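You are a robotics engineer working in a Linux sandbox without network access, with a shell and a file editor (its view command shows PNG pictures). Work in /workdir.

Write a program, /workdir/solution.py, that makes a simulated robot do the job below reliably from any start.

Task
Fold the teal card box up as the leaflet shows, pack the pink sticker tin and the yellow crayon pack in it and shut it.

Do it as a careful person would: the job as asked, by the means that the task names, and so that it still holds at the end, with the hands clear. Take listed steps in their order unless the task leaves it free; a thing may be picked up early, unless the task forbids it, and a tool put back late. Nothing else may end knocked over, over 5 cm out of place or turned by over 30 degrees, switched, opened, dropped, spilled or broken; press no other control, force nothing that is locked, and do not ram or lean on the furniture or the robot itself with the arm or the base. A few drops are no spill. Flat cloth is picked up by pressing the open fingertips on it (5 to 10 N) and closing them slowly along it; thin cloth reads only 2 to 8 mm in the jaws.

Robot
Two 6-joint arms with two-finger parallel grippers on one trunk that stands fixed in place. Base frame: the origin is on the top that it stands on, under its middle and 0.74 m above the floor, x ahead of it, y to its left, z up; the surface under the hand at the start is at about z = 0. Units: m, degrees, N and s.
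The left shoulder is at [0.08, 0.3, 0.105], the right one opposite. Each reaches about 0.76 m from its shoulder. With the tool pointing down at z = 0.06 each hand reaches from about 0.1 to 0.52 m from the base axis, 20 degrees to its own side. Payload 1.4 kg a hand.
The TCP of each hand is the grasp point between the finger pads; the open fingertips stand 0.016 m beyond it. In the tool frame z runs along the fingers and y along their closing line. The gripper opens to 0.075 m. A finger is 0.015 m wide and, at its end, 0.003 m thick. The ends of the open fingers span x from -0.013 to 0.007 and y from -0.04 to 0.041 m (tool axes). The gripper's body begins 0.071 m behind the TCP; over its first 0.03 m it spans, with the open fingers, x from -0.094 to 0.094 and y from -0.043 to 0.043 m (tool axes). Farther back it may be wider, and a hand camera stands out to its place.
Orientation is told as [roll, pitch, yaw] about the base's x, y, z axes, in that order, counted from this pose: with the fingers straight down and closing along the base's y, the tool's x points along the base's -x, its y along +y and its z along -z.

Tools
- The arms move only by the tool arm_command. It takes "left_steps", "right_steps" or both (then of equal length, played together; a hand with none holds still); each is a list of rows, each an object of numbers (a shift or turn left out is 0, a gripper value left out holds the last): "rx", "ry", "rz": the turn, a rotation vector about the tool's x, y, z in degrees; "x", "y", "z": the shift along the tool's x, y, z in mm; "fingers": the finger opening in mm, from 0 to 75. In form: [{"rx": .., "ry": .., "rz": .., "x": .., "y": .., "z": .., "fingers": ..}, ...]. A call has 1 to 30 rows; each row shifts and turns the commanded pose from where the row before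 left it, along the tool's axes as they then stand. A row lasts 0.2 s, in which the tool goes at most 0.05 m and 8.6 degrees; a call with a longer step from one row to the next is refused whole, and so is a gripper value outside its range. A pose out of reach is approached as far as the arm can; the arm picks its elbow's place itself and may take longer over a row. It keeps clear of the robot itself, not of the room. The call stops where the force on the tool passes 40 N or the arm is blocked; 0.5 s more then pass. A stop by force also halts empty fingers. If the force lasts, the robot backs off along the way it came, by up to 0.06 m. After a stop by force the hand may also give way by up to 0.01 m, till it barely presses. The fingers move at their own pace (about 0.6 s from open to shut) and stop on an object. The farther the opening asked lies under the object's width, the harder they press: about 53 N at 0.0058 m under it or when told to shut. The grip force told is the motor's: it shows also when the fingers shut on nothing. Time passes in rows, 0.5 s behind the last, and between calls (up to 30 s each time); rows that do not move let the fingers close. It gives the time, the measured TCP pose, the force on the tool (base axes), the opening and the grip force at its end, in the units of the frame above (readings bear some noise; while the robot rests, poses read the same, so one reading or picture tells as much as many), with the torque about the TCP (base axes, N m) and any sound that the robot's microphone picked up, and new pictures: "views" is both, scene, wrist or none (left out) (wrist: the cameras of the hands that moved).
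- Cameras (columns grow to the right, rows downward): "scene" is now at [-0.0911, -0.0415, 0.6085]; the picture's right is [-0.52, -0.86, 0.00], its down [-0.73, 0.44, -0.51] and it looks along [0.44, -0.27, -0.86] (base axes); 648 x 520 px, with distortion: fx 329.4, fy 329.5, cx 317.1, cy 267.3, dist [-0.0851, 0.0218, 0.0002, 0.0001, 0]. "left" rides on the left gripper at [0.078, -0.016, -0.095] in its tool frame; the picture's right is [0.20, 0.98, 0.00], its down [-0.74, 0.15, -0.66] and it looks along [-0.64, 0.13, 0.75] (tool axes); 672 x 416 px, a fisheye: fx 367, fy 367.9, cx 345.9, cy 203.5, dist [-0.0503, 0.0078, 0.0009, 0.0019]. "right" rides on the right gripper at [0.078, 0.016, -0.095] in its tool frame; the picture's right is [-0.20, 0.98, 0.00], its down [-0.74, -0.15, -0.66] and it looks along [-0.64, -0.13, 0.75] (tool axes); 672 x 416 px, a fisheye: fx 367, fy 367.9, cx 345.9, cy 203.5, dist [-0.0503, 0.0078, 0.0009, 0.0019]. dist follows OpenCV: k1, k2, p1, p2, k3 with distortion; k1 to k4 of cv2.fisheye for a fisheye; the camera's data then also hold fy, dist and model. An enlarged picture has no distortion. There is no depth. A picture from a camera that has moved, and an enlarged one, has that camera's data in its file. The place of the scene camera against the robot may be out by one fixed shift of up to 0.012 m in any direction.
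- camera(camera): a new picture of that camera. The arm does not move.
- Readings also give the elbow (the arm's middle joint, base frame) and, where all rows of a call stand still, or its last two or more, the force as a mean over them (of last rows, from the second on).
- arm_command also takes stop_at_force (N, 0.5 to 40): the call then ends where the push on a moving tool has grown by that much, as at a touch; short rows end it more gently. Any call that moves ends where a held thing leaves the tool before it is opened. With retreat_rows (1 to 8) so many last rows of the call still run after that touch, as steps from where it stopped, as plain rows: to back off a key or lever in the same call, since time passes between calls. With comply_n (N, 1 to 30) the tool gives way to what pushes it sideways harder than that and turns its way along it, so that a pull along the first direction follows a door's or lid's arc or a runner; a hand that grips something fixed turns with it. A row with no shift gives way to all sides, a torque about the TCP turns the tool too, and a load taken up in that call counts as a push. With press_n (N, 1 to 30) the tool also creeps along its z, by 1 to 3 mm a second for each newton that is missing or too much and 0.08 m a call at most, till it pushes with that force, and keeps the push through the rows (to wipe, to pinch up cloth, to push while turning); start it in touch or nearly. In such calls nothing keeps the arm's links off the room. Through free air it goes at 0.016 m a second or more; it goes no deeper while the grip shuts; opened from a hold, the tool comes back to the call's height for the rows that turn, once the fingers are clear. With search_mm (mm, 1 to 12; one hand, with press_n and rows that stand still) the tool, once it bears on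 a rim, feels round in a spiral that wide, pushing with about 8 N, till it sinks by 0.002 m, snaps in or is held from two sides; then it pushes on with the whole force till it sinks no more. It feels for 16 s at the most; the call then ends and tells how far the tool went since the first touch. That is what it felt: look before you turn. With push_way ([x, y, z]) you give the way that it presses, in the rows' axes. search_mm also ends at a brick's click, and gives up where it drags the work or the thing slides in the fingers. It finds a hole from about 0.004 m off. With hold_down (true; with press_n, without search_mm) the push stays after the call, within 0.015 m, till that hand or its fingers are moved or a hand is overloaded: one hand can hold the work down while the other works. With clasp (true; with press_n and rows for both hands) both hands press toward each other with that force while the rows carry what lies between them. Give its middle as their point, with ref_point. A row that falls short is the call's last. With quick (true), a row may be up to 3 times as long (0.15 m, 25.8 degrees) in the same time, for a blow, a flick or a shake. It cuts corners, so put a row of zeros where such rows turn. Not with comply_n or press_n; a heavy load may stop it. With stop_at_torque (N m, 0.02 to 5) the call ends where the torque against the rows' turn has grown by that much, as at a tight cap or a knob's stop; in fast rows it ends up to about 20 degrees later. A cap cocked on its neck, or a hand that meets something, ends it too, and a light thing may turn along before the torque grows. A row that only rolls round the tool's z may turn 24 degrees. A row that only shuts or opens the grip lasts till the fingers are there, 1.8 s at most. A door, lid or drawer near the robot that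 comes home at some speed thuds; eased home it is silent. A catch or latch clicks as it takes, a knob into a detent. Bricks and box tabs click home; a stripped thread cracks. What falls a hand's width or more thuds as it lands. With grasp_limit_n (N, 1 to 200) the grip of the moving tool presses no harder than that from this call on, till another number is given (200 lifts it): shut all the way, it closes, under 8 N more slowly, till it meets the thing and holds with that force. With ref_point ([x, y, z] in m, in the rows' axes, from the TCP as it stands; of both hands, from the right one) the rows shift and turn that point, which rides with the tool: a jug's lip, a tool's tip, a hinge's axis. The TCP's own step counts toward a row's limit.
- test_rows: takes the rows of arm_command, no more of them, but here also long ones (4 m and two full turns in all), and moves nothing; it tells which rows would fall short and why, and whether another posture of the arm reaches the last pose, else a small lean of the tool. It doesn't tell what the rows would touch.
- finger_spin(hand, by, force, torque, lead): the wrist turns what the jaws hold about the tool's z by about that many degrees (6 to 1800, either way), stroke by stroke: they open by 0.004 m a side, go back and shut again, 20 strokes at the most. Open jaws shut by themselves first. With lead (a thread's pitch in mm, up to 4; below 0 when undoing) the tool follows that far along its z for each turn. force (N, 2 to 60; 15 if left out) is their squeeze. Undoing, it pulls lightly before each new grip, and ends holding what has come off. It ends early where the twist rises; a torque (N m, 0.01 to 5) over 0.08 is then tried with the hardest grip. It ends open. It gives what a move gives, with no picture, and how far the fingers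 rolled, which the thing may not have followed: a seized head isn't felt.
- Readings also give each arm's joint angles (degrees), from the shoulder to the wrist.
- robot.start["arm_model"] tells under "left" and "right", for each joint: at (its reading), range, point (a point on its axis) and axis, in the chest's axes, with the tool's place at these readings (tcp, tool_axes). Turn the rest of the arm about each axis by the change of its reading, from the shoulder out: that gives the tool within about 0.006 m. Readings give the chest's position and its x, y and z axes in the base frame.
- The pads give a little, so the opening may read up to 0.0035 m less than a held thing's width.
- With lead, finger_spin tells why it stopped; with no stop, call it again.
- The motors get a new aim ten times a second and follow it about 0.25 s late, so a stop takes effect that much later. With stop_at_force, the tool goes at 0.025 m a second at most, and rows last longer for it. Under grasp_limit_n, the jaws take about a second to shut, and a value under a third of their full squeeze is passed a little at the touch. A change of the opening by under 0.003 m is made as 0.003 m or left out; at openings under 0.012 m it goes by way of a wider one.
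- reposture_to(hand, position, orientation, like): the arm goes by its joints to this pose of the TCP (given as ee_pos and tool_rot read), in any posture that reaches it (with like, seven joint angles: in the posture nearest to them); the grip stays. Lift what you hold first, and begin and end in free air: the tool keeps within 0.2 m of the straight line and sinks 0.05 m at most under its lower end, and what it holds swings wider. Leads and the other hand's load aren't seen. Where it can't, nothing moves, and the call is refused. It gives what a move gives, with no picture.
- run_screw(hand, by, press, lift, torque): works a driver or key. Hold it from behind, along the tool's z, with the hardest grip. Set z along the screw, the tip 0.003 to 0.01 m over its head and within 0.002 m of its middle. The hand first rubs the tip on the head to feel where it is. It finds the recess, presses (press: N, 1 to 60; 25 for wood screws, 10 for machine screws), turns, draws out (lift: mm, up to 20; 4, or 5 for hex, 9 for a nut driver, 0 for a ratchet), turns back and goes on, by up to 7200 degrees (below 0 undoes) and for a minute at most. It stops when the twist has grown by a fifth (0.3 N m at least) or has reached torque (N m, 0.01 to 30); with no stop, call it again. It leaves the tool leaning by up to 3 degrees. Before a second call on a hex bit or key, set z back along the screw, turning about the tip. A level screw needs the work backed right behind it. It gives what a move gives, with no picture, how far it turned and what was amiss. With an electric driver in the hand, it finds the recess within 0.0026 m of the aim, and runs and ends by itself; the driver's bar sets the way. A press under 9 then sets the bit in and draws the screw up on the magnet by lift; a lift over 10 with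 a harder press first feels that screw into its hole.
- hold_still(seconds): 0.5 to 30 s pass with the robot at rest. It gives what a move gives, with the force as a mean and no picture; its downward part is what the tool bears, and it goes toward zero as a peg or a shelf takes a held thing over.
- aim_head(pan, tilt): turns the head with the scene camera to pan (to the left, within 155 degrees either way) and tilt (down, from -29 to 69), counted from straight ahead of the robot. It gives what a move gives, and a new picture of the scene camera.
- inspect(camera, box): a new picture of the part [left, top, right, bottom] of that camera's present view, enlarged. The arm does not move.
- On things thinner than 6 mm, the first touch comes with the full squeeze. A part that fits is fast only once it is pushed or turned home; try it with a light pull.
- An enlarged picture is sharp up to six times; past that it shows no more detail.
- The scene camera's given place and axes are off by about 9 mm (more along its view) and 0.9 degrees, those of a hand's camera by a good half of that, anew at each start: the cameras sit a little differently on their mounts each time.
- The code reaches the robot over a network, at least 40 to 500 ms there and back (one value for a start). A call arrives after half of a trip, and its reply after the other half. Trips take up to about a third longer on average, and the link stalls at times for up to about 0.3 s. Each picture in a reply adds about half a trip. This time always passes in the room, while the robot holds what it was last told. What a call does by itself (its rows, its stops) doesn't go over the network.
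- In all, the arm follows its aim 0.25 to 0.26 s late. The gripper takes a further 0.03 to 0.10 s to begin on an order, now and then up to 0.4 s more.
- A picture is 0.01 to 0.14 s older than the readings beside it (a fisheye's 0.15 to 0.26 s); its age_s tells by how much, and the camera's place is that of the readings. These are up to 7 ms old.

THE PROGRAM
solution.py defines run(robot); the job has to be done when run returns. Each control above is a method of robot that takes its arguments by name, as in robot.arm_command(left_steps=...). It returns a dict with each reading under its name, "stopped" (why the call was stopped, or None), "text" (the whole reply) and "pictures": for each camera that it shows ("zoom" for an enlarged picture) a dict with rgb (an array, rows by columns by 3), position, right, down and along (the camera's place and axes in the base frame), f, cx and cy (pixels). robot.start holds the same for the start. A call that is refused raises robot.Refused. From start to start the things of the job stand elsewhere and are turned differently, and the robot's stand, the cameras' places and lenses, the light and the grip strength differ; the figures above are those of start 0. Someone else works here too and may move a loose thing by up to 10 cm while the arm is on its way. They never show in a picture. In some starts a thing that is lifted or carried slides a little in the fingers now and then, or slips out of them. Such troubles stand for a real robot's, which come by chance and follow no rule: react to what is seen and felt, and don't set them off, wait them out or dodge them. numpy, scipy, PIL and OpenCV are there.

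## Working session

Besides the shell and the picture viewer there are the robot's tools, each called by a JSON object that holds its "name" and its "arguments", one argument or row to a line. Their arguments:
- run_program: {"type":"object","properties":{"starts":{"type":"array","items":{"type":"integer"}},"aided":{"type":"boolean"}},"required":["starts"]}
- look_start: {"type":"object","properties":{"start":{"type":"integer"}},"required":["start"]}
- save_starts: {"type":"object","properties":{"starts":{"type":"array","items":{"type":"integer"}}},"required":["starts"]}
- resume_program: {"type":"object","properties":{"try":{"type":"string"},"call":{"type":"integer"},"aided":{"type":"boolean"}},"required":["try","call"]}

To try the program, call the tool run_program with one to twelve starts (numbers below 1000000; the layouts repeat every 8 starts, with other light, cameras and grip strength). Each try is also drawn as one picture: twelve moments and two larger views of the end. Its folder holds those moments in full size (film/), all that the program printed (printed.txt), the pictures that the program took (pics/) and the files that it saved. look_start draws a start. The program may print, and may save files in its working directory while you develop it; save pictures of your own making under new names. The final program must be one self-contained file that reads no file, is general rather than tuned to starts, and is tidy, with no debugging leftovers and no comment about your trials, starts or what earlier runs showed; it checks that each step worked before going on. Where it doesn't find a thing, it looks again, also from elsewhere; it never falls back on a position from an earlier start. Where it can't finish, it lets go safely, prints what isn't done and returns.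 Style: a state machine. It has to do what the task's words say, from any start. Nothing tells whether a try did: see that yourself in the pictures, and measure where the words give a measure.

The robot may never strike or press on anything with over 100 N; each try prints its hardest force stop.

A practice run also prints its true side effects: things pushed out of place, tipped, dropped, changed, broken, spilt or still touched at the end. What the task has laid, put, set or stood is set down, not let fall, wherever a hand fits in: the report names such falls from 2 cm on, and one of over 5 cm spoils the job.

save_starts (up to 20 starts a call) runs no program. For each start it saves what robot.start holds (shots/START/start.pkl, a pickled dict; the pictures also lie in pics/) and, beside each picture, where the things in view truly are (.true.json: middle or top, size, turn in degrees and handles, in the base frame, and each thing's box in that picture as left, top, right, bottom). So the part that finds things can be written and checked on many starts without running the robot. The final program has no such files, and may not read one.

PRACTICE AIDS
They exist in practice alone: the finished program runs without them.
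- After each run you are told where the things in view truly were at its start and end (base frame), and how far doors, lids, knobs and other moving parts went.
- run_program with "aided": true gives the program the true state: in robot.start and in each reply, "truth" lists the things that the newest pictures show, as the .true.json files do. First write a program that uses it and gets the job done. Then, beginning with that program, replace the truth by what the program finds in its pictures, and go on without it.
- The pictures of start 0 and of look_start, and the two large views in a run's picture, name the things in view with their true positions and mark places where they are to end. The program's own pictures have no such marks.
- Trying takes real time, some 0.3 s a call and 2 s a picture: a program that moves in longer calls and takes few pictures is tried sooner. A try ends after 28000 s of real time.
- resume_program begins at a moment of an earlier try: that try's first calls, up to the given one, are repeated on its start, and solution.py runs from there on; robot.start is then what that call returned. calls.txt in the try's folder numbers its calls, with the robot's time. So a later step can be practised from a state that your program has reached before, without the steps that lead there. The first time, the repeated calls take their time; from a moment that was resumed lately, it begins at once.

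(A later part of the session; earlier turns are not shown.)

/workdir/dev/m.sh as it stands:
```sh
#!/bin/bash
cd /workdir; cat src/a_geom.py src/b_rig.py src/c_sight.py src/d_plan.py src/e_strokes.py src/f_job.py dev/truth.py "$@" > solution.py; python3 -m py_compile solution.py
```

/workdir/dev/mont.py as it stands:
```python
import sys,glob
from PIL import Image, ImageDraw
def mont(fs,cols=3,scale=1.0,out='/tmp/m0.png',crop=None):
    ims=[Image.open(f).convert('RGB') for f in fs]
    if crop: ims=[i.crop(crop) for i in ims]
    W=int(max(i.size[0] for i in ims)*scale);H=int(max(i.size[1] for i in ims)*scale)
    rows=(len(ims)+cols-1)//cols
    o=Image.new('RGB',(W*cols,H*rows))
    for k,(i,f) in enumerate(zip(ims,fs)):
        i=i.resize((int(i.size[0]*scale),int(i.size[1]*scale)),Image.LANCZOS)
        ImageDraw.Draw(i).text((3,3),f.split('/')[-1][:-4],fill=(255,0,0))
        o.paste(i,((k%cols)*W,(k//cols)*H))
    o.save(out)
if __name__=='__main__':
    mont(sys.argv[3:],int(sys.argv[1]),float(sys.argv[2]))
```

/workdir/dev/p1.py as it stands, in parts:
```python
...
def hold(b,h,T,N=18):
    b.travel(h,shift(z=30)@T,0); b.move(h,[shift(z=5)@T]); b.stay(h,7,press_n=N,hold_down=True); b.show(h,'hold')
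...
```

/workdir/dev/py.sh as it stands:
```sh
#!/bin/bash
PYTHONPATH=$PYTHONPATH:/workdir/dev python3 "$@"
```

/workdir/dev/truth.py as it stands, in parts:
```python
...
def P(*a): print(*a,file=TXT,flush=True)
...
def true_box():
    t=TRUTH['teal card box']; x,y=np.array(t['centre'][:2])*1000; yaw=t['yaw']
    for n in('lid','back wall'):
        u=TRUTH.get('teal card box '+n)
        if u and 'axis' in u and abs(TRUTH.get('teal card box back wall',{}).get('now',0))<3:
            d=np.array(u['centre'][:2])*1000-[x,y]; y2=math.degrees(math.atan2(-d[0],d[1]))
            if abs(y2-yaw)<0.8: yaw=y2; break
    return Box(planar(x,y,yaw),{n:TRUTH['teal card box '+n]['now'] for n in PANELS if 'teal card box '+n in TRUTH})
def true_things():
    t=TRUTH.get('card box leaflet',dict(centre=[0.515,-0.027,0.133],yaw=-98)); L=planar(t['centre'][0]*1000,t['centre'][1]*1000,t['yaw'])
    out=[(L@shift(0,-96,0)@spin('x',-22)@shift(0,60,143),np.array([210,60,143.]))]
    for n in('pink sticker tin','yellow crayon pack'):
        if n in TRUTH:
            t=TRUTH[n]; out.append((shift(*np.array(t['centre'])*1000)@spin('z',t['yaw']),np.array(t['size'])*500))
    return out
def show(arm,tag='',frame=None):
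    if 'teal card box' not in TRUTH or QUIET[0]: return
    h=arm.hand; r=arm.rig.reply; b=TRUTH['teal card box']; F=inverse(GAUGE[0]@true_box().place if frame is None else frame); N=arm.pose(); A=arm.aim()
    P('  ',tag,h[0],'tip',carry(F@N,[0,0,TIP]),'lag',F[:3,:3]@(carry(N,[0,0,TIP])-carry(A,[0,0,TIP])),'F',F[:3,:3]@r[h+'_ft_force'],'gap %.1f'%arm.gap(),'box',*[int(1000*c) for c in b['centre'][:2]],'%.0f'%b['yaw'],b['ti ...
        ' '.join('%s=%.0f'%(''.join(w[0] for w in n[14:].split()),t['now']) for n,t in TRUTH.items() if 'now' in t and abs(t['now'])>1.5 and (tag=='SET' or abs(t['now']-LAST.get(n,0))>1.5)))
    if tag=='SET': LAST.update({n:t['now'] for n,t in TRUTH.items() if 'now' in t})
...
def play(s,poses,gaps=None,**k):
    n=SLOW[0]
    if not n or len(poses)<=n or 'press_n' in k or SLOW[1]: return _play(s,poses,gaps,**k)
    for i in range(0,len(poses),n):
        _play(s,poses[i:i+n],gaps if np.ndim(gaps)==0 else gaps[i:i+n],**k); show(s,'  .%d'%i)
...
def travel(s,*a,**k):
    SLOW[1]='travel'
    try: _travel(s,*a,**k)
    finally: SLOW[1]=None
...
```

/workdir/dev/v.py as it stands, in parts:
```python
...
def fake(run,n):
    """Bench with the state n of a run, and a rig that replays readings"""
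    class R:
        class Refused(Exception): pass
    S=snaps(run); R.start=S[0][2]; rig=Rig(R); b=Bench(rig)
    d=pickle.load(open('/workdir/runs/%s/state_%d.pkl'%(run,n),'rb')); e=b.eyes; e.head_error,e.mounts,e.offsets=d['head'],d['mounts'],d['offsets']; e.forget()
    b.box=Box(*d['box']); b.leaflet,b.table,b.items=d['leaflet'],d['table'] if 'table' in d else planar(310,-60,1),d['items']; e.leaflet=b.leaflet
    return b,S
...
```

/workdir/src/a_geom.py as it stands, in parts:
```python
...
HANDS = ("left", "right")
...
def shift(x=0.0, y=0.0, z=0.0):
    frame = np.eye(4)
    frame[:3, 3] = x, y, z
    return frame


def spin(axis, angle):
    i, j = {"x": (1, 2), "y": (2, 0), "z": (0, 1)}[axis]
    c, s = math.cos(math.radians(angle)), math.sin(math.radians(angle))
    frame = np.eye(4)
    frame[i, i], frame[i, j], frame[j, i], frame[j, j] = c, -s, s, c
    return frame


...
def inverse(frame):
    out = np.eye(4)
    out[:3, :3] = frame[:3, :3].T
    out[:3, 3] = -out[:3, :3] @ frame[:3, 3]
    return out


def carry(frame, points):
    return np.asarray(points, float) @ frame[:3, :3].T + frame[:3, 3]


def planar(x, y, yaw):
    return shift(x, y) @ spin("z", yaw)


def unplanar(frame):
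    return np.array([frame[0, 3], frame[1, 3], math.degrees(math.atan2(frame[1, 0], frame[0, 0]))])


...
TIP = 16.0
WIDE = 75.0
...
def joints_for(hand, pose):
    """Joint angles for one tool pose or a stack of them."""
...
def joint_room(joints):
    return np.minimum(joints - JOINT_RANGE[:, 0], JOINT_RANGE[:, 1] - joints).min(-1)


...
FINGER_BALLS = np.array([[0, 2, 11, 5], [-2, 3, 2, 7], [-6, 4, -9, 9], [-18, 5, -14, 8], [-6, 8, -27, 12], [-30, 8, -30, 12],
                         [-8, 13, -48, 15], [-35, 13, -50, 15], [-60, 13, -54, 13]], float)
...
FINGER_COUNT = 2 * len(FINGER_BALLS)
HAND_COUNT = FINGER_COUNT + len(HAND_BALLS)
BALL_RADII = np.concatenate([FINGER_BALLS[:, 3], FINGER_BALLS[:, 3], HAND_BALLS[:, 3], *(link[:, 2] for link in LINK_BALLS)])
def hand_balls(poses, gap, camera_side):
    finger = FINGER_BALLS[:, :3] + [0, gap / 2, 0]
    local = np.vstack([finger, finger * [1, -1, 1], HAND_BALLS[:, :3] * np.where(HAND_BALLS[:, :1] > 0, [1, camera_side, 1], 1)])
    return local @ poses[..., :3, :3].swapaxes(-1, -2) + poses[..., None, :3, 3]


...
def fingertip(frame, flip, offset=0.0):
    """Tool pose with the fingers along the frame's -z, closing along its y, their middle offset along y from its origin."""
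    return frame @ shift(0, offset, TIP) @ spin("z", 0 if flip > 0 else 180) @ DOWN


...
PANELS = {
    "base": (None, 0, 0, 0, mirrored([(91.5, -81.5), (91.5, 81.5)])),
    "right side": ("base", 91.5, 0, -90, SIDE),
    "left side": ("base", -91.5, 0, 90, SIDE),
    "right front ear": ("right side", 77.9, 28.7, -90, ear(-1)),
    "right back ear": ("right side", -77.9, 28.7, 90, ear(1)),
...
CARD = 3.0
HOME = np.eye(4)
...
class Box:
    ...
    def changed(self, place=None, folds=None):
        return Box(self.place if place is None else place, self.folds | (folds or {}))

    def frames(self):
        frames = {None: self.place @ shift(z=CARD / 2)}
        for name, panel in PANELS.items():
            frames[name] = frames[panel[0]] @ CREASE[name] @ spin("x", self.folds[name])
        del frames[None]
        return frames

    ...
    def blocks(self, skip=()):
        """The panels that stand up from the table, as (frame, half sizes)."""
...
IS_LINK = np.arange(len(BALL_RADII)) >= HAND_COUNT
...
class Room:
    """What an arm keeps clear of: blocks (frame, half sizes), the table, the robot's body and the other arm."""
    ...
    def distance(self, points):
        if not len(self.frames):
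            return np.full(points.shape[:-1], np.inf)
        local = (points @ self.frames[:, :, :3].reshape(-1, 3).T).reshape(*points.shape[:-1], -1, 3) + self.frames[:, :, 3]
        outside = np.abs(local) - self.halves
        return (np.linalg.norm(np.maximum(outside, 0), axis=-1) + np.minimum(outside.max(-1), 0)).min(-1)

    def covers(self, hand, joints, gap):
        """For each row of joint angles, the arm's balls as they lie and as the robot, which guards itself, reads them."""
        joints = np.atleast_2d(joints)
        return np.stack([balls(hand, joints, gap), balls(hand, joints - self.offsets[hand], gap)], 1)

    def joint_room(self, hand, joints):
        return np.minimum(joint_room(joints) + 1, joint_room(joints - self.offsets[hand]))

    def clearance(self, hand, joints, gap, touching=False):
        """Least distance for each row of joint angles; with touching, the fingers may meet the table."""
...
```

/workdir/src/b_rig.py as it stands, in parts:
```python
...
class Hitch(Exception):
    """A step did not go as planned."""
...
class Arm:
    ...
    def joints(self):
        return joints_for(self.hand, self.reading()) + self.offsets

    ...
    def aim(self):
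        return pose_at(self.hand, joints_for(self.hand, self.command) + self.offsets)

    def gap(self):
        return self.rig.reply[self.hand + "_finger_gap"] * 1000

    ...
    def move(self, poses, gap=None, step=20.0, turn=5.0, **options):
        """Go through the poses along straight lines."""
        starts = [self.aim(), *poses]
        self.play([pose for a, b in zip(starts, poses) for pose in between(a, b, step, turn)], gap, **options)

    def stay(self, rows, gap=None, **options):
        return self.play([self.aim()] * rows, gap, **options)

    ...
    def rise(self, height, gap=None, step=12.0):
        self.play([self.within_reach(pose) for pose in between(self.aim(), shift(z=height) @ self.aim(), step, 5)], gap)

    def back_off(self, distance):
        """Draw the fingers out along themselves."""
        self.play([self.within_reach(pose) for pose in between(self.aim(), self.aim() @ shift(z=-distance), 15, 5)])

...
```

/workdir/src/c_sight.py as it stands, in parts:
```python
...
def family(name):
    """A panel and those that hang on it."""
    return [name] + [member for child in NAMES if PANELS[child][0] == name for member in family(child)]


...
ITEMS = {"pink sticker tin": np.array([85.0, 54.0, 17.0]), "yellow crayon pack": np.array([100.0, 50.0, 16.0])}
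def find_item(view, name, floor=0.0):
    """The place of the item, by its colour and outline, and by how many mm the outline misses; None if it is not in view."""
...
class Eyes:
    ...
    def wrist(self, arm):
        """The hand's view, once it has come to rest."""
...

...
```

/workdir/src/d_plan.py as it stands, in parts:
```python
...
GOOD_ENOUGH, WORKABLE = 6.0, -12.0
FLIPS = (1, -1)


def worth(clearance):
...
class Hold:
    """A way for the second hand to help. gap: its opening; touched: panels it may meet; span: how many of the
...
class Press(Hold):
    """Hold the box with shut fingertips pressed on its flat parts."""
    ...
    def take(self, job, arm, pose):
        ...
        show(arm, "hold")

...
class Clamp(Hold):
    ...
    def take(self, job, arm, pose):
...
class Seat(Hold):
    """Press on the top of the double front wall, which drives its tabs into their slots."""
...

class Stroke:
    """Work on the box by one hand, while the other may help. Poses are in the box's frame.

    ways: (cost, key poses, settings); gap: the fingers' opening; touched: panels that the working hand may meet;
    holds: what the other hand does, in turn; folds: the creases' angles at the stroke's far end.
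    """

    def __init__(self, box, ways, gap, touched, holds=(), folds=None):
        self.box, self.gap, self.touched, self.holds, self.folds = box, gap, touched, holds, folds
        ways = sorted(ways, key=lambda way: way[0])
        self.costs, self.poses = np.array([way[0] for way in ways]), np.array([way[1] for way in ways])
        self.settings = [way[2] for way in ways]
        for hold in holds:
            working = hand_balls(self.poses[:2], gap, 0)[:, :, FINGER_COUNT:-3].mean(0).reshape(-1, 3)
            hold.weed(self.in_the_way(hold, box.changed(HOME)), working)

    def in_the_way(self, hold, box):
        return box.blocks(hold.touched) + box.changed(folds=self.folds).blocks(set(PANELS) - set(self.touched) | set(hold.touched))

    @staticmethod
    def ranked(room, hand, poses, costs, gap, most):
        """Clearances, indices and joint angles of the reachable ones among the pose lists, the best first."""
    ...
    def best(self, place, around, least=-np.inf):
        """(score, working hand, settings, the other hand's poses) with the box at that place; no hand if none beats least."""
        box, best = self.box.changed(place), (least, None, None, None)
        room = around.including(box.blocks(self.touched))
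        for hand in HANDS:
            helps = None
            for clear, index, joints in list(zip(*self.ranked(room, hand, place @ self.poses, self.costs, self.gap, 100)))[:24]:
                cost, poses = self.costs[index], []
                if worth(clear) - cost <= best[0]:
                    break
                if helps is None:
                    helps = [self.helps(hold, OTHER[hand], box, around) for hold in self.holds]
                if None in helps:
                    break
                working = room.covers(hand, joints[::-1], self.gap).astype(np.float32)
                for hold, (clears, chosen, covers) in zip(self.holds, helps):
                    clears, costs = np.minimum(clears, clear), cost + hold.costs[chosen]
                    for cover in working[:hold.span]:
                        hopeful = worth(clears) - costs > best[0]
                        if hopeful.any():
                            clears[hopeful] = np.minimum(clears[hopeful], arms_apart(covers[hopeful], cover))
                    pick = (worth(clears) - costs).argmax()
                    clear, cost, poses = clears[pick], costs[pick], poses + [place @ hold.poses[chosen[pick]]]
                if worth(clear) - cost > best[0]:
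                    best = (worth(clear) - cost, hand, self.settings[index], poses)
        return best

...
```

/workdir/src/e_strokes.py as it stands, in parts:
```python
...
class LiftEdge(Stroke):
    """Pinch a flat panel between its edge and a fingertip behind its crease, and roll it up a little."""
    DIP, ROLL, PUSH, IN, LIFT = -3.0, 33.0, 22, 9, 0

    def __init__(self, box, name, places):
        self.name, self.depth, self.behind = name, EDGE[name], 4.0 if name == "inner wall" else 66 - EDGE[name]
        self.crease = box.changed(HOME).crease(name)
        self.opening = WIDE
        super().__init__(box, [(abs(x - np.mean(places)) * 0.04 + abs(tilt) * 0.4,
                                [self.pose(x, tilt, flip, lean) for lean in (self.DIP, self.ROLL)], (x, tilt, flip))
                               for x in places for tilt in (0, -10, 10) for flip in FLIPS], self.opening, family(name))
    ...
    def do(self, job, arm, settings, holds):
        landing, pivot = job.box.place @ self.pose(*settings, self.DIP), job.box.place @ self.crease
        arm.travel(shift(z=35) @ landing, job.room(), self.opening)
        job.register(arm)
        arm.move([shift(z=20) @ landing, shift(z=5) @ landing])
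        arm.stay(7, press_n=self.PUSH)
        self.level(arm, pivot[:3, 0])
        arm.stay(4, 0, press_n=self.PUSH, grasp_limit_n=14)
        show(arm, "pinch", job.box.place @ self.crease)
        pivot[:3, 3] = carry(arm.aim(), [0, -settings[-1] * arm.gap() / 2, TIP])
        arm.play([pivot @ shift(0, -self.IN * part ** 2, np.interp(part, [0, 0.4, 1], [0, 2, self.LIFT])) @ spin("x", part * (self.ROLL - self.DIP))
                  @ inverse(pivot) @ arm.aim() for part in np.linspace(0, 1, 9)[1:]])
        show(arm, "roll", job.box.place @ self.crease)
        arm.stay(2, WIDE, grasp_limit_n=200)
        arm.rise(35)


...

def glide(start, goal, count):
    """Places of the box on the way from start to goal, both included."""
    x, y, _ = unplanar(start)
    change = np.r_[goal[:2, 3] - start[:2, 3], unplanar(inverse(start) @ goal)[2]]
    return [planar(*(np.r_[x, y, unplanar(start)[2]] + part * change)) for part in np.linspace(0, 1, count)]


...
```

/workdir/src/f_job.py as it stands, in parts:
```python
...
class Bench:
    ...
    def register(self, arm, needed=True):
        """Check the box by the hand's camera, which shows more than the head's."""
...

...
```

View /tmp/m0.png

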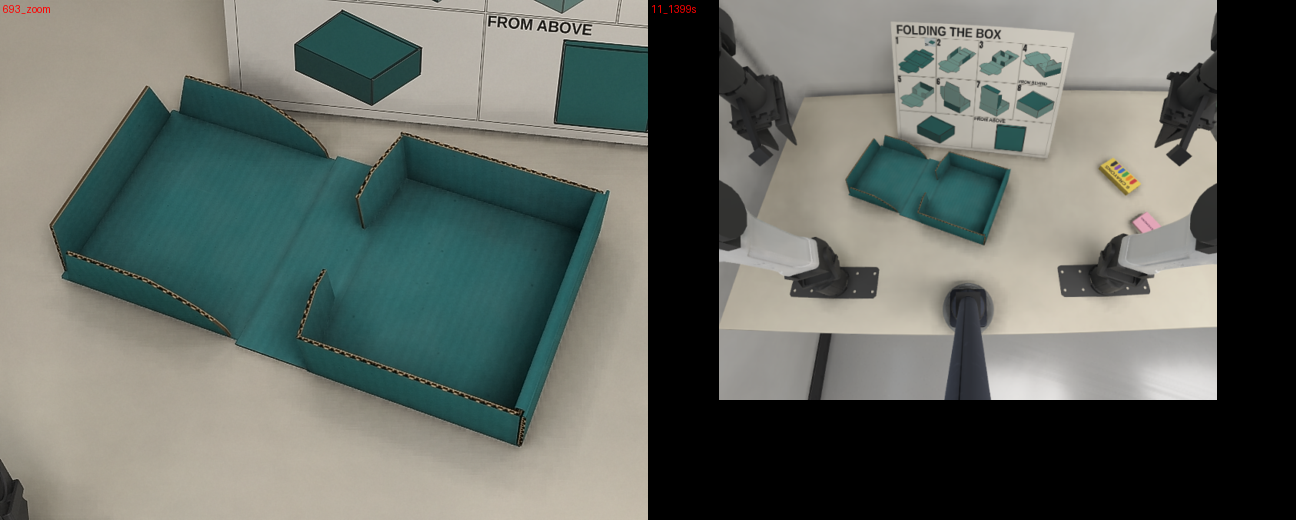

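```bash
cd /workdir; cp -r src /tmp/src_064; python3 - <<'E'
import re
p='src/d_plan.py'; s=open(p).read()
s=s.replace('''    holds: what the other hand does, in turn; folds: the creases' angles at the stroke's far end.
    """

    def __init__(self, box, ways, gap, touched, holds=(), folds=None):
        self.box, self.gap, self.touched, self.holds, self.folds = box, gap, touched, holds, folds
        ways = sorted(ways, key=lambda way: way[0])
''','''    holds: what the other hand does, in turn; folds: the creases' angles at the stroke's far end; swept: for each
    key pose, the moving panels that only the fingertips may meet.
    """

    def __init__(self, box, ways, gap, touched, holds=(), folds=None, swept=()):
        self.box, self.gap, self.touched, self.holds, self.folds = box, gap, touched, holds, folds
        self.swept = [Room(blocks, None) for blocks in swept]
        clear = self.clear_of_swept(hand_balls(np.array([way[1] for way in ways]), gap, 0), BEHIND_TIPS)
        ways = sorted(((cost + max(6 - room, 0), *way) for (cost, *way), room in zip(ways, clear) if room > -4), key=lambda way: way[0])
''')
s=s.replace('''    def in_the_way(self, hold, box):
        return box.blocks(hold.touched) + box.changed(folds=self.folds).blocks(set(PANELS) - set(self.touched) | set(hold.touched))
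''','''    def clear_of_swept(self, centres, chosen):
        """Least distance of the chosen balls from the moving panels; centres: by way, key pose and ball."""
        return np.min([np.full(len(centres), np.inf)] + [(room.distance(centres[:, i, chosen]) - BALL_RADII[chosen]).min(1)
                                                         for i, room in enumerate(self.swept)], 0)

    def in_the_way(self, hold, box):
        return (box.blocks(hold.touched) + box.changed(folds=self.folds).blocks(set(PANELS) - set(self.touched) | set(hold.touched))
                + [(box.place @ frame, half) for room in self.swept[1:-1] for frame, half in room.blocks])

    def key_poses(self, place):
        return place @ self.poses
''')
s=s.replace("self.ranked(room, hand, place @ self.poses,","self.ranked(room, hand, self.key_poses(place),")
s=s.replace('''                working = room.covers(hand, joints[::-1], self.gap).astype(np.float32)
''','''                working = room.covers(hand, joints[::-1], self.gap).astype(np.float32)
                clear = min(clear, self.clear_of_swept(carry(inverse(place), working[None, ::-1, 0]), IS_LINK)[0])
''')
s=s.replace('''FLIPS = (1, -1)
''','''FLIPS = (1, -1)
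BEHIND_TIPS = [i for i in range(HAND_COUNT) if i >= FINGER_COUNT or i % len(FINGER_BALLS) > 1]
''')
s=s.replace('''class Stroke:''','''class Brace(Press):
    """Hold the box by pressing on the top of its front wall, leaning out of the lid's way."""
    touched = Seat.touched

    def __init__(self):
        self.force = 18
        Hold.__init__(self, [(abs(x) * 0.02 + abs(tilt) * 0.1 + abs(lean - 35) * 0.1 + abs(turn) * 0.05,
                              fingertip(shift(x, -79, 63) @ spin("x", lean) @ spin("y", tilt) @ spin("z", turn), flip))
                             for x in (-45, 0, 45) for lean in (25, 35, 45) for tilt in (-25, -12, 0, 12, 25) for turn in (-25, 0, 25)
                             for flip in FLIPS])


class Stroke:''')
open(p,'w').write(s)

p='src/e_strokes.py'; s=open(p).read()
s=s.replace('''        arm.play([pivot @ shift(0, -self.IN * part ** 2, np.interp(part, [0, 0.4, 1], [0, 2, self.LIFT])) @ spin("x", part * (self.ROLL - self.DIP))
                  @ inverse(pivot) @ arm.aim() for part in np.linspace(0, 1, 9)[1:]])
''','''        parts = np.linspace(0, 1, 9)[1:]
        arm.play([pivot @ shift(0, -self.IN * part ** 2, np.interp(part, [0, 0.4, 1], [0, 2, 0])) @ spin("x", part * (self.ROLL - self.DIP))
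                  @ inverse(pivot) @ arm.aim() for part in parts], list(arm.gap() - np.where(parts > 0.7, 8.5, 5)))
''').replace("DIP, ROLL, PUSH, IN, LIFT = -3.0, 33.0, 22, 9, 0","DIP, ROLL, PUSH, IN = -3.0, 33.0, 22, 9")
s=s.replace('''def glide(start''','''HINGES = ("back wall", "lid")
WINGS = ("right lid wing", "left lid wing")


def lid_stage(box, total):
    """The box with its lid turned so far in all; the back wall takes the most of that until it stands."""
    wall, lid = (box.folds[name] for name in HINGES)
    wall = np.interp(total, [wall + lid, max(102 + lid, wall + lid + 1)], [wall, 90])
    return box.changed(HOME, dict(zip(HINGES, (wall, total - wall))))


def only(box, names):
    return box.blocks(set(PANELS) - set(names))


class RaiseLid(Stroke):
    """Lead the lid up by a wing, which pivots between the pads, until the back wall stands."""

    def __init__(self, box):
        self.stages = [lid_stage(box, total) for total in np.linspace(sum(box.folds[name] for name in HINGES), 102, 21)]
        settings = itertools.product((1, -1), (70, 90, 110), (0, 18, 36), (58, 70, 82), (0, 12), FLIPS)
        ways = [(abs(way[1] - 90) * 0.03 + (90 - way[3] + way[2]) * 0.06 + way[4] * 0.1, [self.pose(*way, i) for i in range(0, 21, 5)], way)
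                for way in settings]
        spots = [(u, v, cost) for u in (-55, 0, 55) for v, cost in ((-35, 2), (0, 0), (30, 0))]
        super().__init__(box, ways, 10.0, family("back wall"), [Press(spots)], self.stages[-1].folds,
                         [only(stage, (*HINGES, "lid flap")) for stage in self.stages[::5]])

    def pose(self, side, along, first, last, out, flip, i):
        """The hand leans toward the front, by first at the outset and by last in the end, and out from the lid."""
        pivot = carry(self.stages[i].frames()["lid"], [side * 88.5, along, 36])
        return fingertip(shift(*pivot) @ spin("x", first + (last - first) * i / 20) @ spin("y", side * out) @ shift(z=-10) @ spin("z", 90), flip)

    def do(self, job, arm, settings, holds):
        path = [job.box.place @ self.pose(*settings, i) for i in range(21)]
        arm.travel(path[0] @ shift(z=-45), job.room(), 36)
        self.holds[0].take(job, arm.other(), holds[0])
        job.register(arm)
        arm.move([path[0] @ shift(z=-40), path[0]])
        arm.stay(6, 0, grasp_limit_n=12)
        show(arm, "gripped")
        if not 0.5 < arm.gap() < 8:
            raise Hitch("the wing is not between the pads")
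        arm.move(path[1:])
        show(arm, "up")
        arm.move(path[-2:8:-1])
        show(arm, "back")
        arm.stay(2, 30, grasp_limit_n=200)
        arm.back_off(45)


class ShutLid(Stroke):
    """Push the lid over from behind and down, while the other hand holds the box and then tucks the flap in."""
    AJAR = 154.0

    def __init__(self, box):
        self.totals = np.linspace(sum(box.folds[name] for name in HINGES), self.AJAR, 21)
        self.stages = [lid_stage(box, total) for total in self.totals]
        settings = itertools.product((-60, 0, 60), (90, 115, 138), (45, 60, 75, 88), (10, 28), (-45, -25, 0, 25, 45), FLIPS)
        ways = [(abs(way[0]) * 0.01 + abs(way[1] - 100) * 0.05 + abs(way[4]) * 0.06, [self.pose(*way, i, 3) for i in range(0, 21, 4)], way)
                for way in settings]
        super().__init__(box, ways, 0.0, family("back wall"), [Brace()], lid_stage(box, 142).folds,
                         [only(stage, family("back wall")) for stage in self.stages[::4]])

    def pose(self, x, along, first, last, tilt, flip, i, off=0.0):
        tip = carry(self.stages[i].frames()["lid"], [x, along, -CARD / 2 - 3 - off])
        return fingertip(shift(*tip) @ spin("x", -np.interp(self.totals[i], [70, self.AJAR], [first, last])) @ spin("y", tilt), flip)

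    def do(self, job, arm, settings, holds):
        place, other = job.box.place, arm.other()
        arm.travel(place @ self.pose(*settings, 0, 22), job.room(), 0)
        self.holds[0].take(job, other, holds[0])
        arm.move([place @ self.pose(*settings, i) for i in range(21)])
        show(arm, "ajar")


class Pack(Stroke):
    """Take a thing across its width and set it down on the box's floor."""
    GRIP = 25

    def __init__(self, box, name, lying, goal):
        self.name, self.lying = name, lying
        grips = [(abs(tilt) * 0.15, fingertip(shift(z=0.16 * abs(tilt)) @ spin("y", tilt), flip)) for tilt in (0, -12, 12, -24, 24) for flip in FLIPS]
        super().__init__(box, [(cost, [shift(z=height) @ end @ grip for height in (75, 3)], (grip, end))
                               for cost, grip in grips for end in (goal, goal @ spin("z", 180))], 64.0, ("right side", "left side"))

    def key_poses(self, place):
        taken = np.array([[shift(z=height) @ self.lying @ grip for height in (65, 20)] for grip, _ in self.settings])
        return np.concatenate([taken, place @ self.poses], 1)

    def do(self, job, arm, settings, holds):
        (grip, end), width = settings, ITEMS[self.name][1]
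        arm.travel(shift(z=65) @ self.lying @ grip, job.room(), WIDE)
        seen = find_item(job.eyes.wrist(arm), self.name)
        P("   item", seen and (unplanar(seen[0]), seen[1]), unplanar(self.lying), TRUTH[self.name]["centre"], TRUTH[self.name]["yaw"])
        if seen is None or seen[1] > 3:
            raise Hitch(f"the {self.name} is not under the hand")
        lying = max((seen[0], seen[0] @ spin("z", 180)), key=lambda place: place[:2, 0] @ self.lying[:2, 0])
        job.items[self.name] = lying
        if np.linalg.norm((lying - self.lying)[:2, 3]) > 25 or abs(unplanar(inverse(self.lying) @ lying)[2]) > 15:
            raise Hitch(f"the {self.name} has been moved")
        arm.move([shift(z=height) @ lying @ grip for height in (35, 35, 8)])
        arm.stay(5, press_n=3)
        show(arm, "down", lying)
        if (arm.pose() - lying @ grip)[2, 3] > 9:
            raise Hitch(f"the fingers are not beside the {self.name}")
        arm.play([shift(z=4) @ arm.aim()] * 7, 0, grasp_limit_n=self.GRIP)
        show(arm, "gripped", lying)
        self.check_grip(arm)
        del job.items[self.name]
        arm.rise(70)
        self.check_grip(arm)
        goal = job.box.place @ end @ grip
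        arm.travel(shift(z=85) @ goal, Room([(frame, half + 25) for frame, half in job.room().blocks], job.rig.offsets))
        self.check_grip(arm)
        job.register(arm, needed=False)
        arm.move([shift(z=height) @ goal for height in (75, 75, 14)])
        arm.stay(7, press_n=3)
        show(arm, "set")
        arm.play([shift(z=2) @ arm.aim()] * 2, width + 9, grasp_limit_n=200)
        arm.rise(80)

    def check_grip(self, arm):
        if abs(arm.gap() - ITEMS[self.name][1]) > 8:
            raise Hitch(f"the {self.name} is not in the hand")


def glide(start''')
open(p,'w').write(s)
E
cat > /tmp/x.py <<'E'
def main(b):
    pass
E
dev/m.sh /tmp/x.py; cat > /tmp/t.py <<'E'
from v import *
b,S=fake('062_start6',633)
for n,mk in (('raise',lambda:RaiseLid(b.box)),('shut',lambda:ShutLid(b.box.changed(folds={'back wall':40,'lid':3}))),
   ('tin',lambda:Pack(b.box.changed(folds={'back wall':40,'lid':3}),'pink sticker tin',b.items['pink sticker tin'],shift(-34,3,3)@spin('z',90))),
   ('cr',lambda:Pack(b.box.changed(folds={'back wall':40,'lid':3}),'yellow crayon pack',b.items['yellow crayon pack'],shift(35,3,3)@spin('z',90)))):
    t=time.time(); s=mk(); t1=time.time(); r=s.best(b.box.place,b.around); print(n,len(s.costs),r[:2],r[2] if np.ndim(r[2])<2 else '',[carry(inverse(b.box.place)@h,[0,0,TIP]) for h in r[3] or []],round(t1-t,2),round(time.time()-t1,2))
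    if n in('raise','shut'):
      for yaw in (-90,-60,-30,0,30,60,90,180):
        print(yaw,' '.join('%5.0f%s'%(r[0],(r[1] or ' ')[0]) for x in (220,280,340) for y in (-160,-80,0,80) for r in [s.best(planar(x,y,yaw),Room([],b.rig.offsets),-99)]))
E
dev/py.sh /tmp/t.py
```

```text
raise 156 (np.float64(-98.77872070312505), 'right') (1, 90, 36, 82, 0, 1) [array([-55.,   0.,   3.])] 0.17 0.05
-90   -39l    -3r   -32l    -3l   -25r   -38r   -39l   -38l   -39r   -39r   -40l   -39l
-60   -33r    -2r    -2r    -4r   -33r    -4r    -4r   -38l   -33l   -25r   -38l   -38l
-30   -99    -47r   -35r   -99    -99    -60r   -99    -99    -99    -99    -99    -35l
0   -99    -99    -99    -99    -99    -99    -99    -99    -99    -99    -99    -99 
30   -99    -68r   -46r   -99    -99    -33r   -29r   -99    -99    -99    -63r   -99 
60   -99    -99    -99    -99    -99    -99      1r   -99    -99    -99    -99      4r
90   -99    -99    -99    -99    -99    -99    -99    -99    -99    -99    -99    -99 
180   -99    -99    -99    -99    -99    -99    -99    -99    -99    -99    -99    -99 
shut 404 (np.float64(16.36704493481676), 'left') (0, 90, 75, 10, -25, 1) [array([  0., -79.,  63.])] 0.42 0.06
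-90   -99    -99    -99    -99    -99    -99    -99    -99    -99    -99    -99    -99 
-60   -11l    13l     3l   -99      9l    13l    -1l   -99     12l   -99    -99    -99 
-30     9l    16l    16l     9l    17l    16l    16l    13l    17l    16l    14l    13l
0    12l    17l    13l     7l    19l    18l    16l    16l    19l    18l    16l    16l
30    14l    11l   -99    -99     15l    17l     9l   -99     17l    17l    17l    10l
60   -39l   -64l   -99    -99      4l     8l    -1l   -99      9l    14l    13l   -99 
90   -99     -7r    -1r   -99    -46r   -99     -3l   -85l   -99    -99    -19l   -99 
180   -99      2r    10r    17r     9r    16r    16r    18r    14r    16r    16r    18r
tin 20 (np.float64(-63.90158267990057), 'right')  [] 0.0 0.0
cr 20 (np.float64(9.481076052592467), 'right')  [] 0.0 0.0
```

```bash
cd /workdir; cat > /tmp/t.py <<'E'
from v import *
b,S=fake('062_start6',633)
class R2(Stroke):
    def __init__(self, box, far, hold=True):
        self.stages = [box.changed(HOME,{'back wall':t*.95,'lid':t*.05}) for t in np.linspace(0, far, 21)]
        settings = itertools.product((1, -1), (70, 90, 110), (0, 18), (far-55,far-45,far-35,far-20), (0, 12), FLIPS)
        ways = [(abs(way[1] - 90) * 0.03 + (far - way[3] + way[2]) * 0.06 + way[4] * 0.1, [RaiseLid.pose(self,*way, i) for i in range(0, 21, 5)], way) for way in settings]
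        spots = [(u, v, cost) for u in (-55, 0, 55) for v, cost in ((-35, 2), (0, 0), (30, 0))]
        super().__init__(box, ways, 10.0, family("back wall"), [Press(spots)] if hold else [], self.stages[-1].folds,[only(stage, (*HINGES, "lid flap")) for stage in self.stages[::5]])
class R3(Stroke):
    def __init__(self, box, far, hold=True):
        self.stages = [box.changed(HOME,{'back wall':t*.95,'lid':t*.05,'lid flap':90-20*t/far}) for t in np.linspace(0, far, 21)]
        ways = [(abs(t)*.1+abs(x)*.02, [fingertip(self.stages[i].frames()['lid flap'] @ shift(x, 28, 0) @ spin("x", -90) @ spin("y", t), f) for i in range(0, 21, 5)], (x,t,f)) for x in (-45,0,45) for t in (-45,-30,-15,0,15,30,45) for f in FLIPS]
        spots = [(u, v, cost) for u in (-55, 0, 55) for v, cost in ((-35, 2), (0, 0), (30, 0))]
        super().__init__(box, ways, 10.0, family("back wall"), [Press(spots)] if hold else [], self.stages[-1].folds,[only(stage, (*HINGES, *WINGS)) for stage in self.stages[::5]])
def tab(n,s,yaws=(-60,-30,0,30,180)):
    print(n,len(s.costs),s.best(b.box.place,b.around)[:3])
    for yaw in yaws: print('%4d'%yaw,' '.join('%5.0f%s'%(r[0],(r[1] or ' ')[0]) for x in (220,280,340) for y in (-160,-80,0,80) for r in [s.best(planar(x,y,yaw),Room([],b.rig.offsets),-99)]))
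tab('wing70',R2(b.box,70)); tab('wing55',R2(b.box,55)); tab('flap70',R3(b.box,70)); tab('flap90',R3(b.box,92));tab('flap55',R3(b.box,55))
tab('shut20',ShutLid(b.box.changed(folds={'back wall':20,'lid':0})))
tab('shut28',ShutLid(b.box.changed(folds={'back wall':28,'lid':0})))
E
dev/py.sh /tmp/t.py
```

```text
wing70 128 (np.float64(13.5), 'left', (-1, 90, 0, 15, 12, -1))
 -60    16l    16l    16l    16l    16l    16l    16l    16l    16l    16l    16l    16l
 -30     7l    14l    14l    14l     9l    14l    15l    15l     7l    14l    16l    16l
   0   -57r   -99    -99      5l   -99    -99     -0l    -1l   -99    -99      5l     8l
  30   -89r   -73r   -16r   -99    -28r    11r   -17r   -99     -6r    -5r   -57r   -99 
 180     9r     5r   -99    -99     10r   -70r   -60r   -99      7r     6r     2r   -99 
wing55 128 (np.float64(15.2), 'left', (-1, 90, 0, 0, 0, -1))
 -60    16l    17l    16l    17l    16l    17l    17l    17l    16l    16l    17l    17l
 -30    16l    15l    15l    17l    16l    16l    16l    17l    16l    16l    16l    17l
   0    16l    13l    10l    10l    14l    15l    15l    11l    14l    15l    16l    16l
  30    11l    12l     5l   -99    -30r    14l    13l   -99      8r     7r    14l    10l
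 180    13r    10r    12r    10r    16r    15r    12r    15r    14r    15r    15r    15r
flap70 32 (np.float64(7.5699400195279125), 'left', (0, -45, 1))
 -60    13l    13l    13l    13l    13l    13l    13l    13l    13l    13l    13l    13l
 -30     5l    13l    13l     8l    13l    13l    13l    13l    13l    13l    13l    13l
   0   -99    -99    -99    -99    -99    -99    -99    -99    -99    -99    -99      3l
  30   -99    -99    -99    -99    -99    -99    -99    -99    -99    -60r   -99    -99 
 180   -99    -99    -99    -99      5r   -99    -99    -99      7r     2r   -99    -99 
flap90 32 (-inf, None, None)
 -60     3l     5l     6l     6l     5l     6l     6l     6l     4l     6l     6l     6l
 -30   -99    -99    -99    -99    -99    -99    -55l     6l   -99    -12l     4l     5l
   0   -99    -99    -99    -99    -99    -99    -99    -99    -99    -99    -99    -99 
  30   -99    -99    -99    -99    -99    -99    -99    -99    -99    -99    -99    -99 
 180   -99    -99    -99    -99    -99    -99    -99    -99    -99    -99    -99    -99 
flap55 32 (np.float64(16.1), 'left', (-45, -30, 1))
 -60    16l    17l    18l    18l    16l    16l    17l    18l    15l    15l    16l    16l
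 -30    15l    16l    16l    17l    16l    16l    17l    16l    16l    16l    17l    17l
   0   -99    -99    -99    -88l   -99    -99    -10l    15l   -99     14l    16l    16l
  30   -99    -99    -99    -99    -99    -99    -99    -99    -99    -60r   -99    -99 
 180     6r   -99    -99    -99     16r    15r   -14r   -99     16r    16r    15r    14r
shut20 192 (np.float64(8.121779538555257), 'left', (0, 138, 60, 10, -25, 1))
 -60   -19l   -34l   -99    -99    -33l   -99    -99    -99    -99    -99    -99    -99 
 -30     5l    11l     8l   -99     11l    11l     7l   -99     11l     9l     7l   -99 
   0     6l    12l    -1l    -2l    13l    13l    11l     8l    12l    13l    11l     9l
  30   -23l   -99    -99    -99      6l   -88l   -99    -99      7l     8l   -83l   -29l
 180   -99    -44r    -1r     9r   -99      8r    11r    12r     3r     9r    11r    13r
shut28 268 (np.float64(9.446372703625833), 'left', (0, 138, 60, 10, -25, 1))
 -60   -13l     5l   -99    -99      4l   -99    -99    -99    -16l   -99    -99    -99 
 -30     6l    13l     9l     5l    16l    13l     9l     5l    14l    13l     9l     5l
   0    10l    14l     8l     3l    17l    15l    13l     9l    17l    15l    13l    11l
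  30    10l   -43l   -99    -99     11l     8l   -99    -99     10l    11l     7l    -1l
 180   -99      1r     8r    10r     7r     9r    13r    15r     7r    11r    13r    16r
```

```bash
cd /workdir; sed -i 's/(70, 90, 110), (0, 18), (far-55,far-45,far-35,far-20), (0, 12)/(60,75, 90, 110), (0,), (far-85,far-75,far-65,far-55,far-45,far-35), (0, 12,24)/; /^tab(/d' /tmp/t.py; cat >> /tmp/t.py <<'E'
for f in (75,85,95):
    s=R2(b.box,f); tab('wing%d'%f,s,(-60,-30,-15,0,15,30,180)); print(sorted({(w[1],f-w[3],w[4],w[0]*w[5]) for w in s.settings},key=lambda w:-w[1])[:14])
E
dev/py.sh /tmp/t.py
```

```text
wing75 168 (np.float64(13.59502401658671), 'left', (-1, 75, 0, 30, 24, -1))
 -60    15l    14l    11l    11l    15l    11l    11l    11l    14l    11l    11l    11l
 -30    14l    13l    14l    14l    14l    15l    14l    14l    13l    15l    15l    11l
 -15    12l    12l    12l    10l    11l    14l    14l    15l    11l    12l    13l    14l
   0    -1l     0l     1l     7l     7l    11l     0l     5l     4l    11l    12l    12l
  15   -59r    -5l   -27l   -99     -4l     8l   -38l    -4l   -61l     2l    -5l    -5l
  30     2l     4l     2l   -99    -51r    -2r    -1l   -99      4r     2r    -2l    -6l
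 180     7r     7r     0r    -5r    10r     9r     2r     5r    10r    12r    11r    10r
[(110, 85, 24, -1), (90, 85, 24, 1), (75, 85, 24, 1), (90, 85, 24, -1), (75, 85, 24, -1), (110, 85, 24, 1), (90, 75, 0, 1), (60, 75, 0, -1), (75, 75, 12, -1), (60, 75, 24, -1), (90, 75, 0, -1), (110, 75, 0, 1), (90, 75, 24, 1), (75, 75, 0, 1)]
wing85 168 (np.float64(7.914375913312538), 'left', (-1, 75, 0, 30, 24, -1))
 -60     9l     8l     6l     6l     9l     6l     5l     6l     9l     5l     5l     6l
 -30     6l     7l     7l     7l     6l     9l     9l     8l     8l    10l    10l     8l
 -15     3l     6l     7l     2l     5l     8l     9l     9l     2l     6l     9l    10l
   0   -99    -53l   -99     -1l   -99      5l   -39l    -5l   -45l     2l     6l     6l
  15   -99    -99    -99    -99    -50r   -99    -99    -62l   -99    -45l   -55l   -65l
  30   -99    -99    -76l   -99    -99     -4r   -45r   -99     -3r     2r   -99    -99 
 180    -1r    -0r   -99    -86r     7r    -3r   -79r     3r     5r     5r     3r    -1r
[(110, 85, 24, -1), (90, 85, 24, 1), (75, 85, 24, 1), (90, 85, 24, -1), (75, 85, 24, -1), (110, 85, 24, 1), (90, 75, 0, 1), (60, 75, 0, -1), (75, 75, 12, -1), (60, 75, 24, -1), (90, 75, 0, -1), (110, 75, 0, 1), (90, 75, 24, 1), (75, 75, 0, 1)]
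wing95 168 (np.float64(-36.9143448849492), 'left', (-1, 60, 0, 30, 12, -1))
 -60   -37l     1r   -38l   -29l   -35l   -35l   -38l   -38l   -34l   -38l   -38l   -38l
 -30   -14l   -39l   -36l   -36l   -14l   -37l   -36l   -35l   -14l   -31l   -36l   -35l
 -15   -99    -23l   -43l   -43l   -99    -14l   -35l   -36l   -99    -14l   -15l   -36l
   0   -99    -99    -99    -99    -99    -99    -99l   -63l   -99    -31l   -14l   -13l
  15   -99    -99    -99    -99    -99    -99    -99    -99    -99    -99    -99    -99 
  30   -99    -99    -99    -99    -99    -18r   -63r   -99    -99    -24r   -99    -99 
 180   -36r   -99    -99    -99    -43r   -67r   -99    -99    -13r   -13r   -17r   -45r
[(110, 85, 24, -1), (90, 85, 24, 1), (75, 85, 24, 1), (90, 85, 24, -1), (75, 85, 24, -1), (110, 85, 24, 1), (90, 75, 0, 1), (60, 75, 0, -1), (75, 75, 12, -1), (60, 75, 24, -1), (90, 75, 0, -1), (110, 75, 0, 1), (90, 75, 24, 1), (75, 75, 0, 1)]
```

```bash
cd /workdir; cat > /tmp/t.py <<'E'
from v import *
L={0:((79,-510,-1),(233,-492,-22)),1:((40,-155,-18),(303,-127,34)),2:((37,-107,11),(219,-141,6)),3:((59,-168,31),(210,-225,27)),4:((141,-159,3),(315,-170,39)),5:((42,-456,-19),(234,-498,-28)),6:((169,-439,30),(328,-404,32)),7:((365,-549,10),(508,-425,57))}
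room=Room([],{h:np.zeros(6) for h in HANDS})
for k,its in L.items():
  for it in its:
    out=[]
    for h in HANDS:
      for flip in FLIPS:
        for tilt in (-45,-30,-15,0,15,30,45):
            P_=np.array([shift(z=z)@planar(*it)@fingertip(shift(z=.16*abs(tilt))@spin('y',tilt),flip) for z in (0,65)])
            j=joints_for(h,P_); c=room.clearance(h,j,WIDE,True).min()
            out.append((round(c),h[0],flip,tilt,round(room.joint_room(h,j).min())))
    print(k,it,[tuple(o) for o in sorted(out,reverse=True)[:5]])
E
dev/py.sh /tmp/t.py; python3 dev/mont.py 2 1 shots/3/pics/*scene.png shots/1/pics/*scene.png
```

```text
0 (79, -510, -1) [(36, 'r', 1, -15, 21), (36, 'r', -1, 15, 18), (35, 'r', 1, 15, 19), (35, 'r', 1, 0, 22), (35, 'r', 1, -30, 16)]
0 (233, -492, -22) [(59, 'r', 1, 0, 22), (37, 'r', 1, -15, 34), (35, 'r', 1, 15, 9), (2, 'r', 1, -30, 31), (-12, 'r', 1, -45, 18)]
1 (40, -155, -18) [(6, 'l', 1, 0, 1), (-2, 'l', 1, -15, 9), (-7, 'r', -1, -30, 9), (-7, 'r', -1, -45, 3), (-10, 'r', -1, -15, 14)]
1 (303, -127, 34) [(63, 'r', 1, 0, 20), (63, 'r', 1, -15, 36), (44, 'r', 1, -30, 36), (12, 'r', 1, 15, 3), (10, 'r', 1, -45, 20)]
2 (37, -107, 11) [(28, 'l', 1, 30, 22), (25, 'r', 1, 30, 14), (21, 'r', 1, 15, 19), (21, 'l', 1, 15, 19), (13, 'r', 1, 0, 21)]
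2 (219, -141, 6) [(63, 'r', 1, 0, 23), (49, 'r', 1, 15, 12), (49, 'r', 1, -15, 31), (40, 'l', -1, -15, 10), (38, 'l', 1, -30, 10)]
3 (59, -168, 31) [(44, 'l', -1, 30, 25), (29, 'l', 1, 30, 10), (26, 'l', 1, 15, 7), (16, 'l', -1, 15, 11), (10, 'l', -1, 45, 38)]
3 (210, -225, 27) [(8, 'r', 1, 30, 2), (4, 'r', 1, 15, 12), (-22, 'r', 1, 0, 21), (-29, 'r', 1, 45, -7), (-49, 'r', 1, -15, 27)]
4 (141, -159, 3) [(31, 'r', 1, 15, 14), (29, 'r', 1, 30, 8), (29, 'r', 1, 0, 20), (17, 'r', 1, -15, 22), (14, 'l', -1, 0, 3)]
4 (315, -170, 39) [(63, 'r', 1, 0, 21), (63, 'r', 1, -15, 36), (44, 'r', 1, -30, 34), (19, 'r', 1, 15, 5), (10, 'r', 1, -45, 19)]
5 (42, -456, -19) [(-2, 'r', 1, 45, 6), (-3, 'r', 1, 30, 11), (-6, 'r', 1, 15, 15), (-9, 'r', 1, 0, 18), (-9, 'r', -1, 15, 12)]
5 (234, -498, -28) [(58, 'r', 1, 0, 22), (40, 'r', 1, -15, 35), (31, 'r', 1, 15, 8), (4, 'r', 1, -30, 31), (-15, 'r', 1, -45, 17)]
6 (169, -439, 30) [(35, 'r', 1, 15, 17), (30, 'r', 1, 0, 20), (29, 'r', 1, 30, 13), (19, 'r', 1, -15, 18), (12, 'r', -1, 15, 15)]
6 (328, -404, 32) [(63, 'r', 1, 0, 22), (63, 'r', 1, -15, 30), (44, 'r', 1, 15, 11), (44, 'r', 1, -30, 37), (31, 'r', -1, -15, 8)]
7 (365, -549, 10) [(63, 'r', 1, -15, 26), (47, 'r', 1, 0, 12), (44, 'r', 1, -30, 39), (10, 'r', 1, -45, 49), (7, 'r', -1, -30, 2)]
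7 (508, -425, 57) [(53, 'r', -1, -15, 13), (44, 'r', 1, -30, 14), (29, 'r', 1, -15, 7), (29, 'r', -1, -30, 18), (23, 'r', -1, 0, 6)]
```

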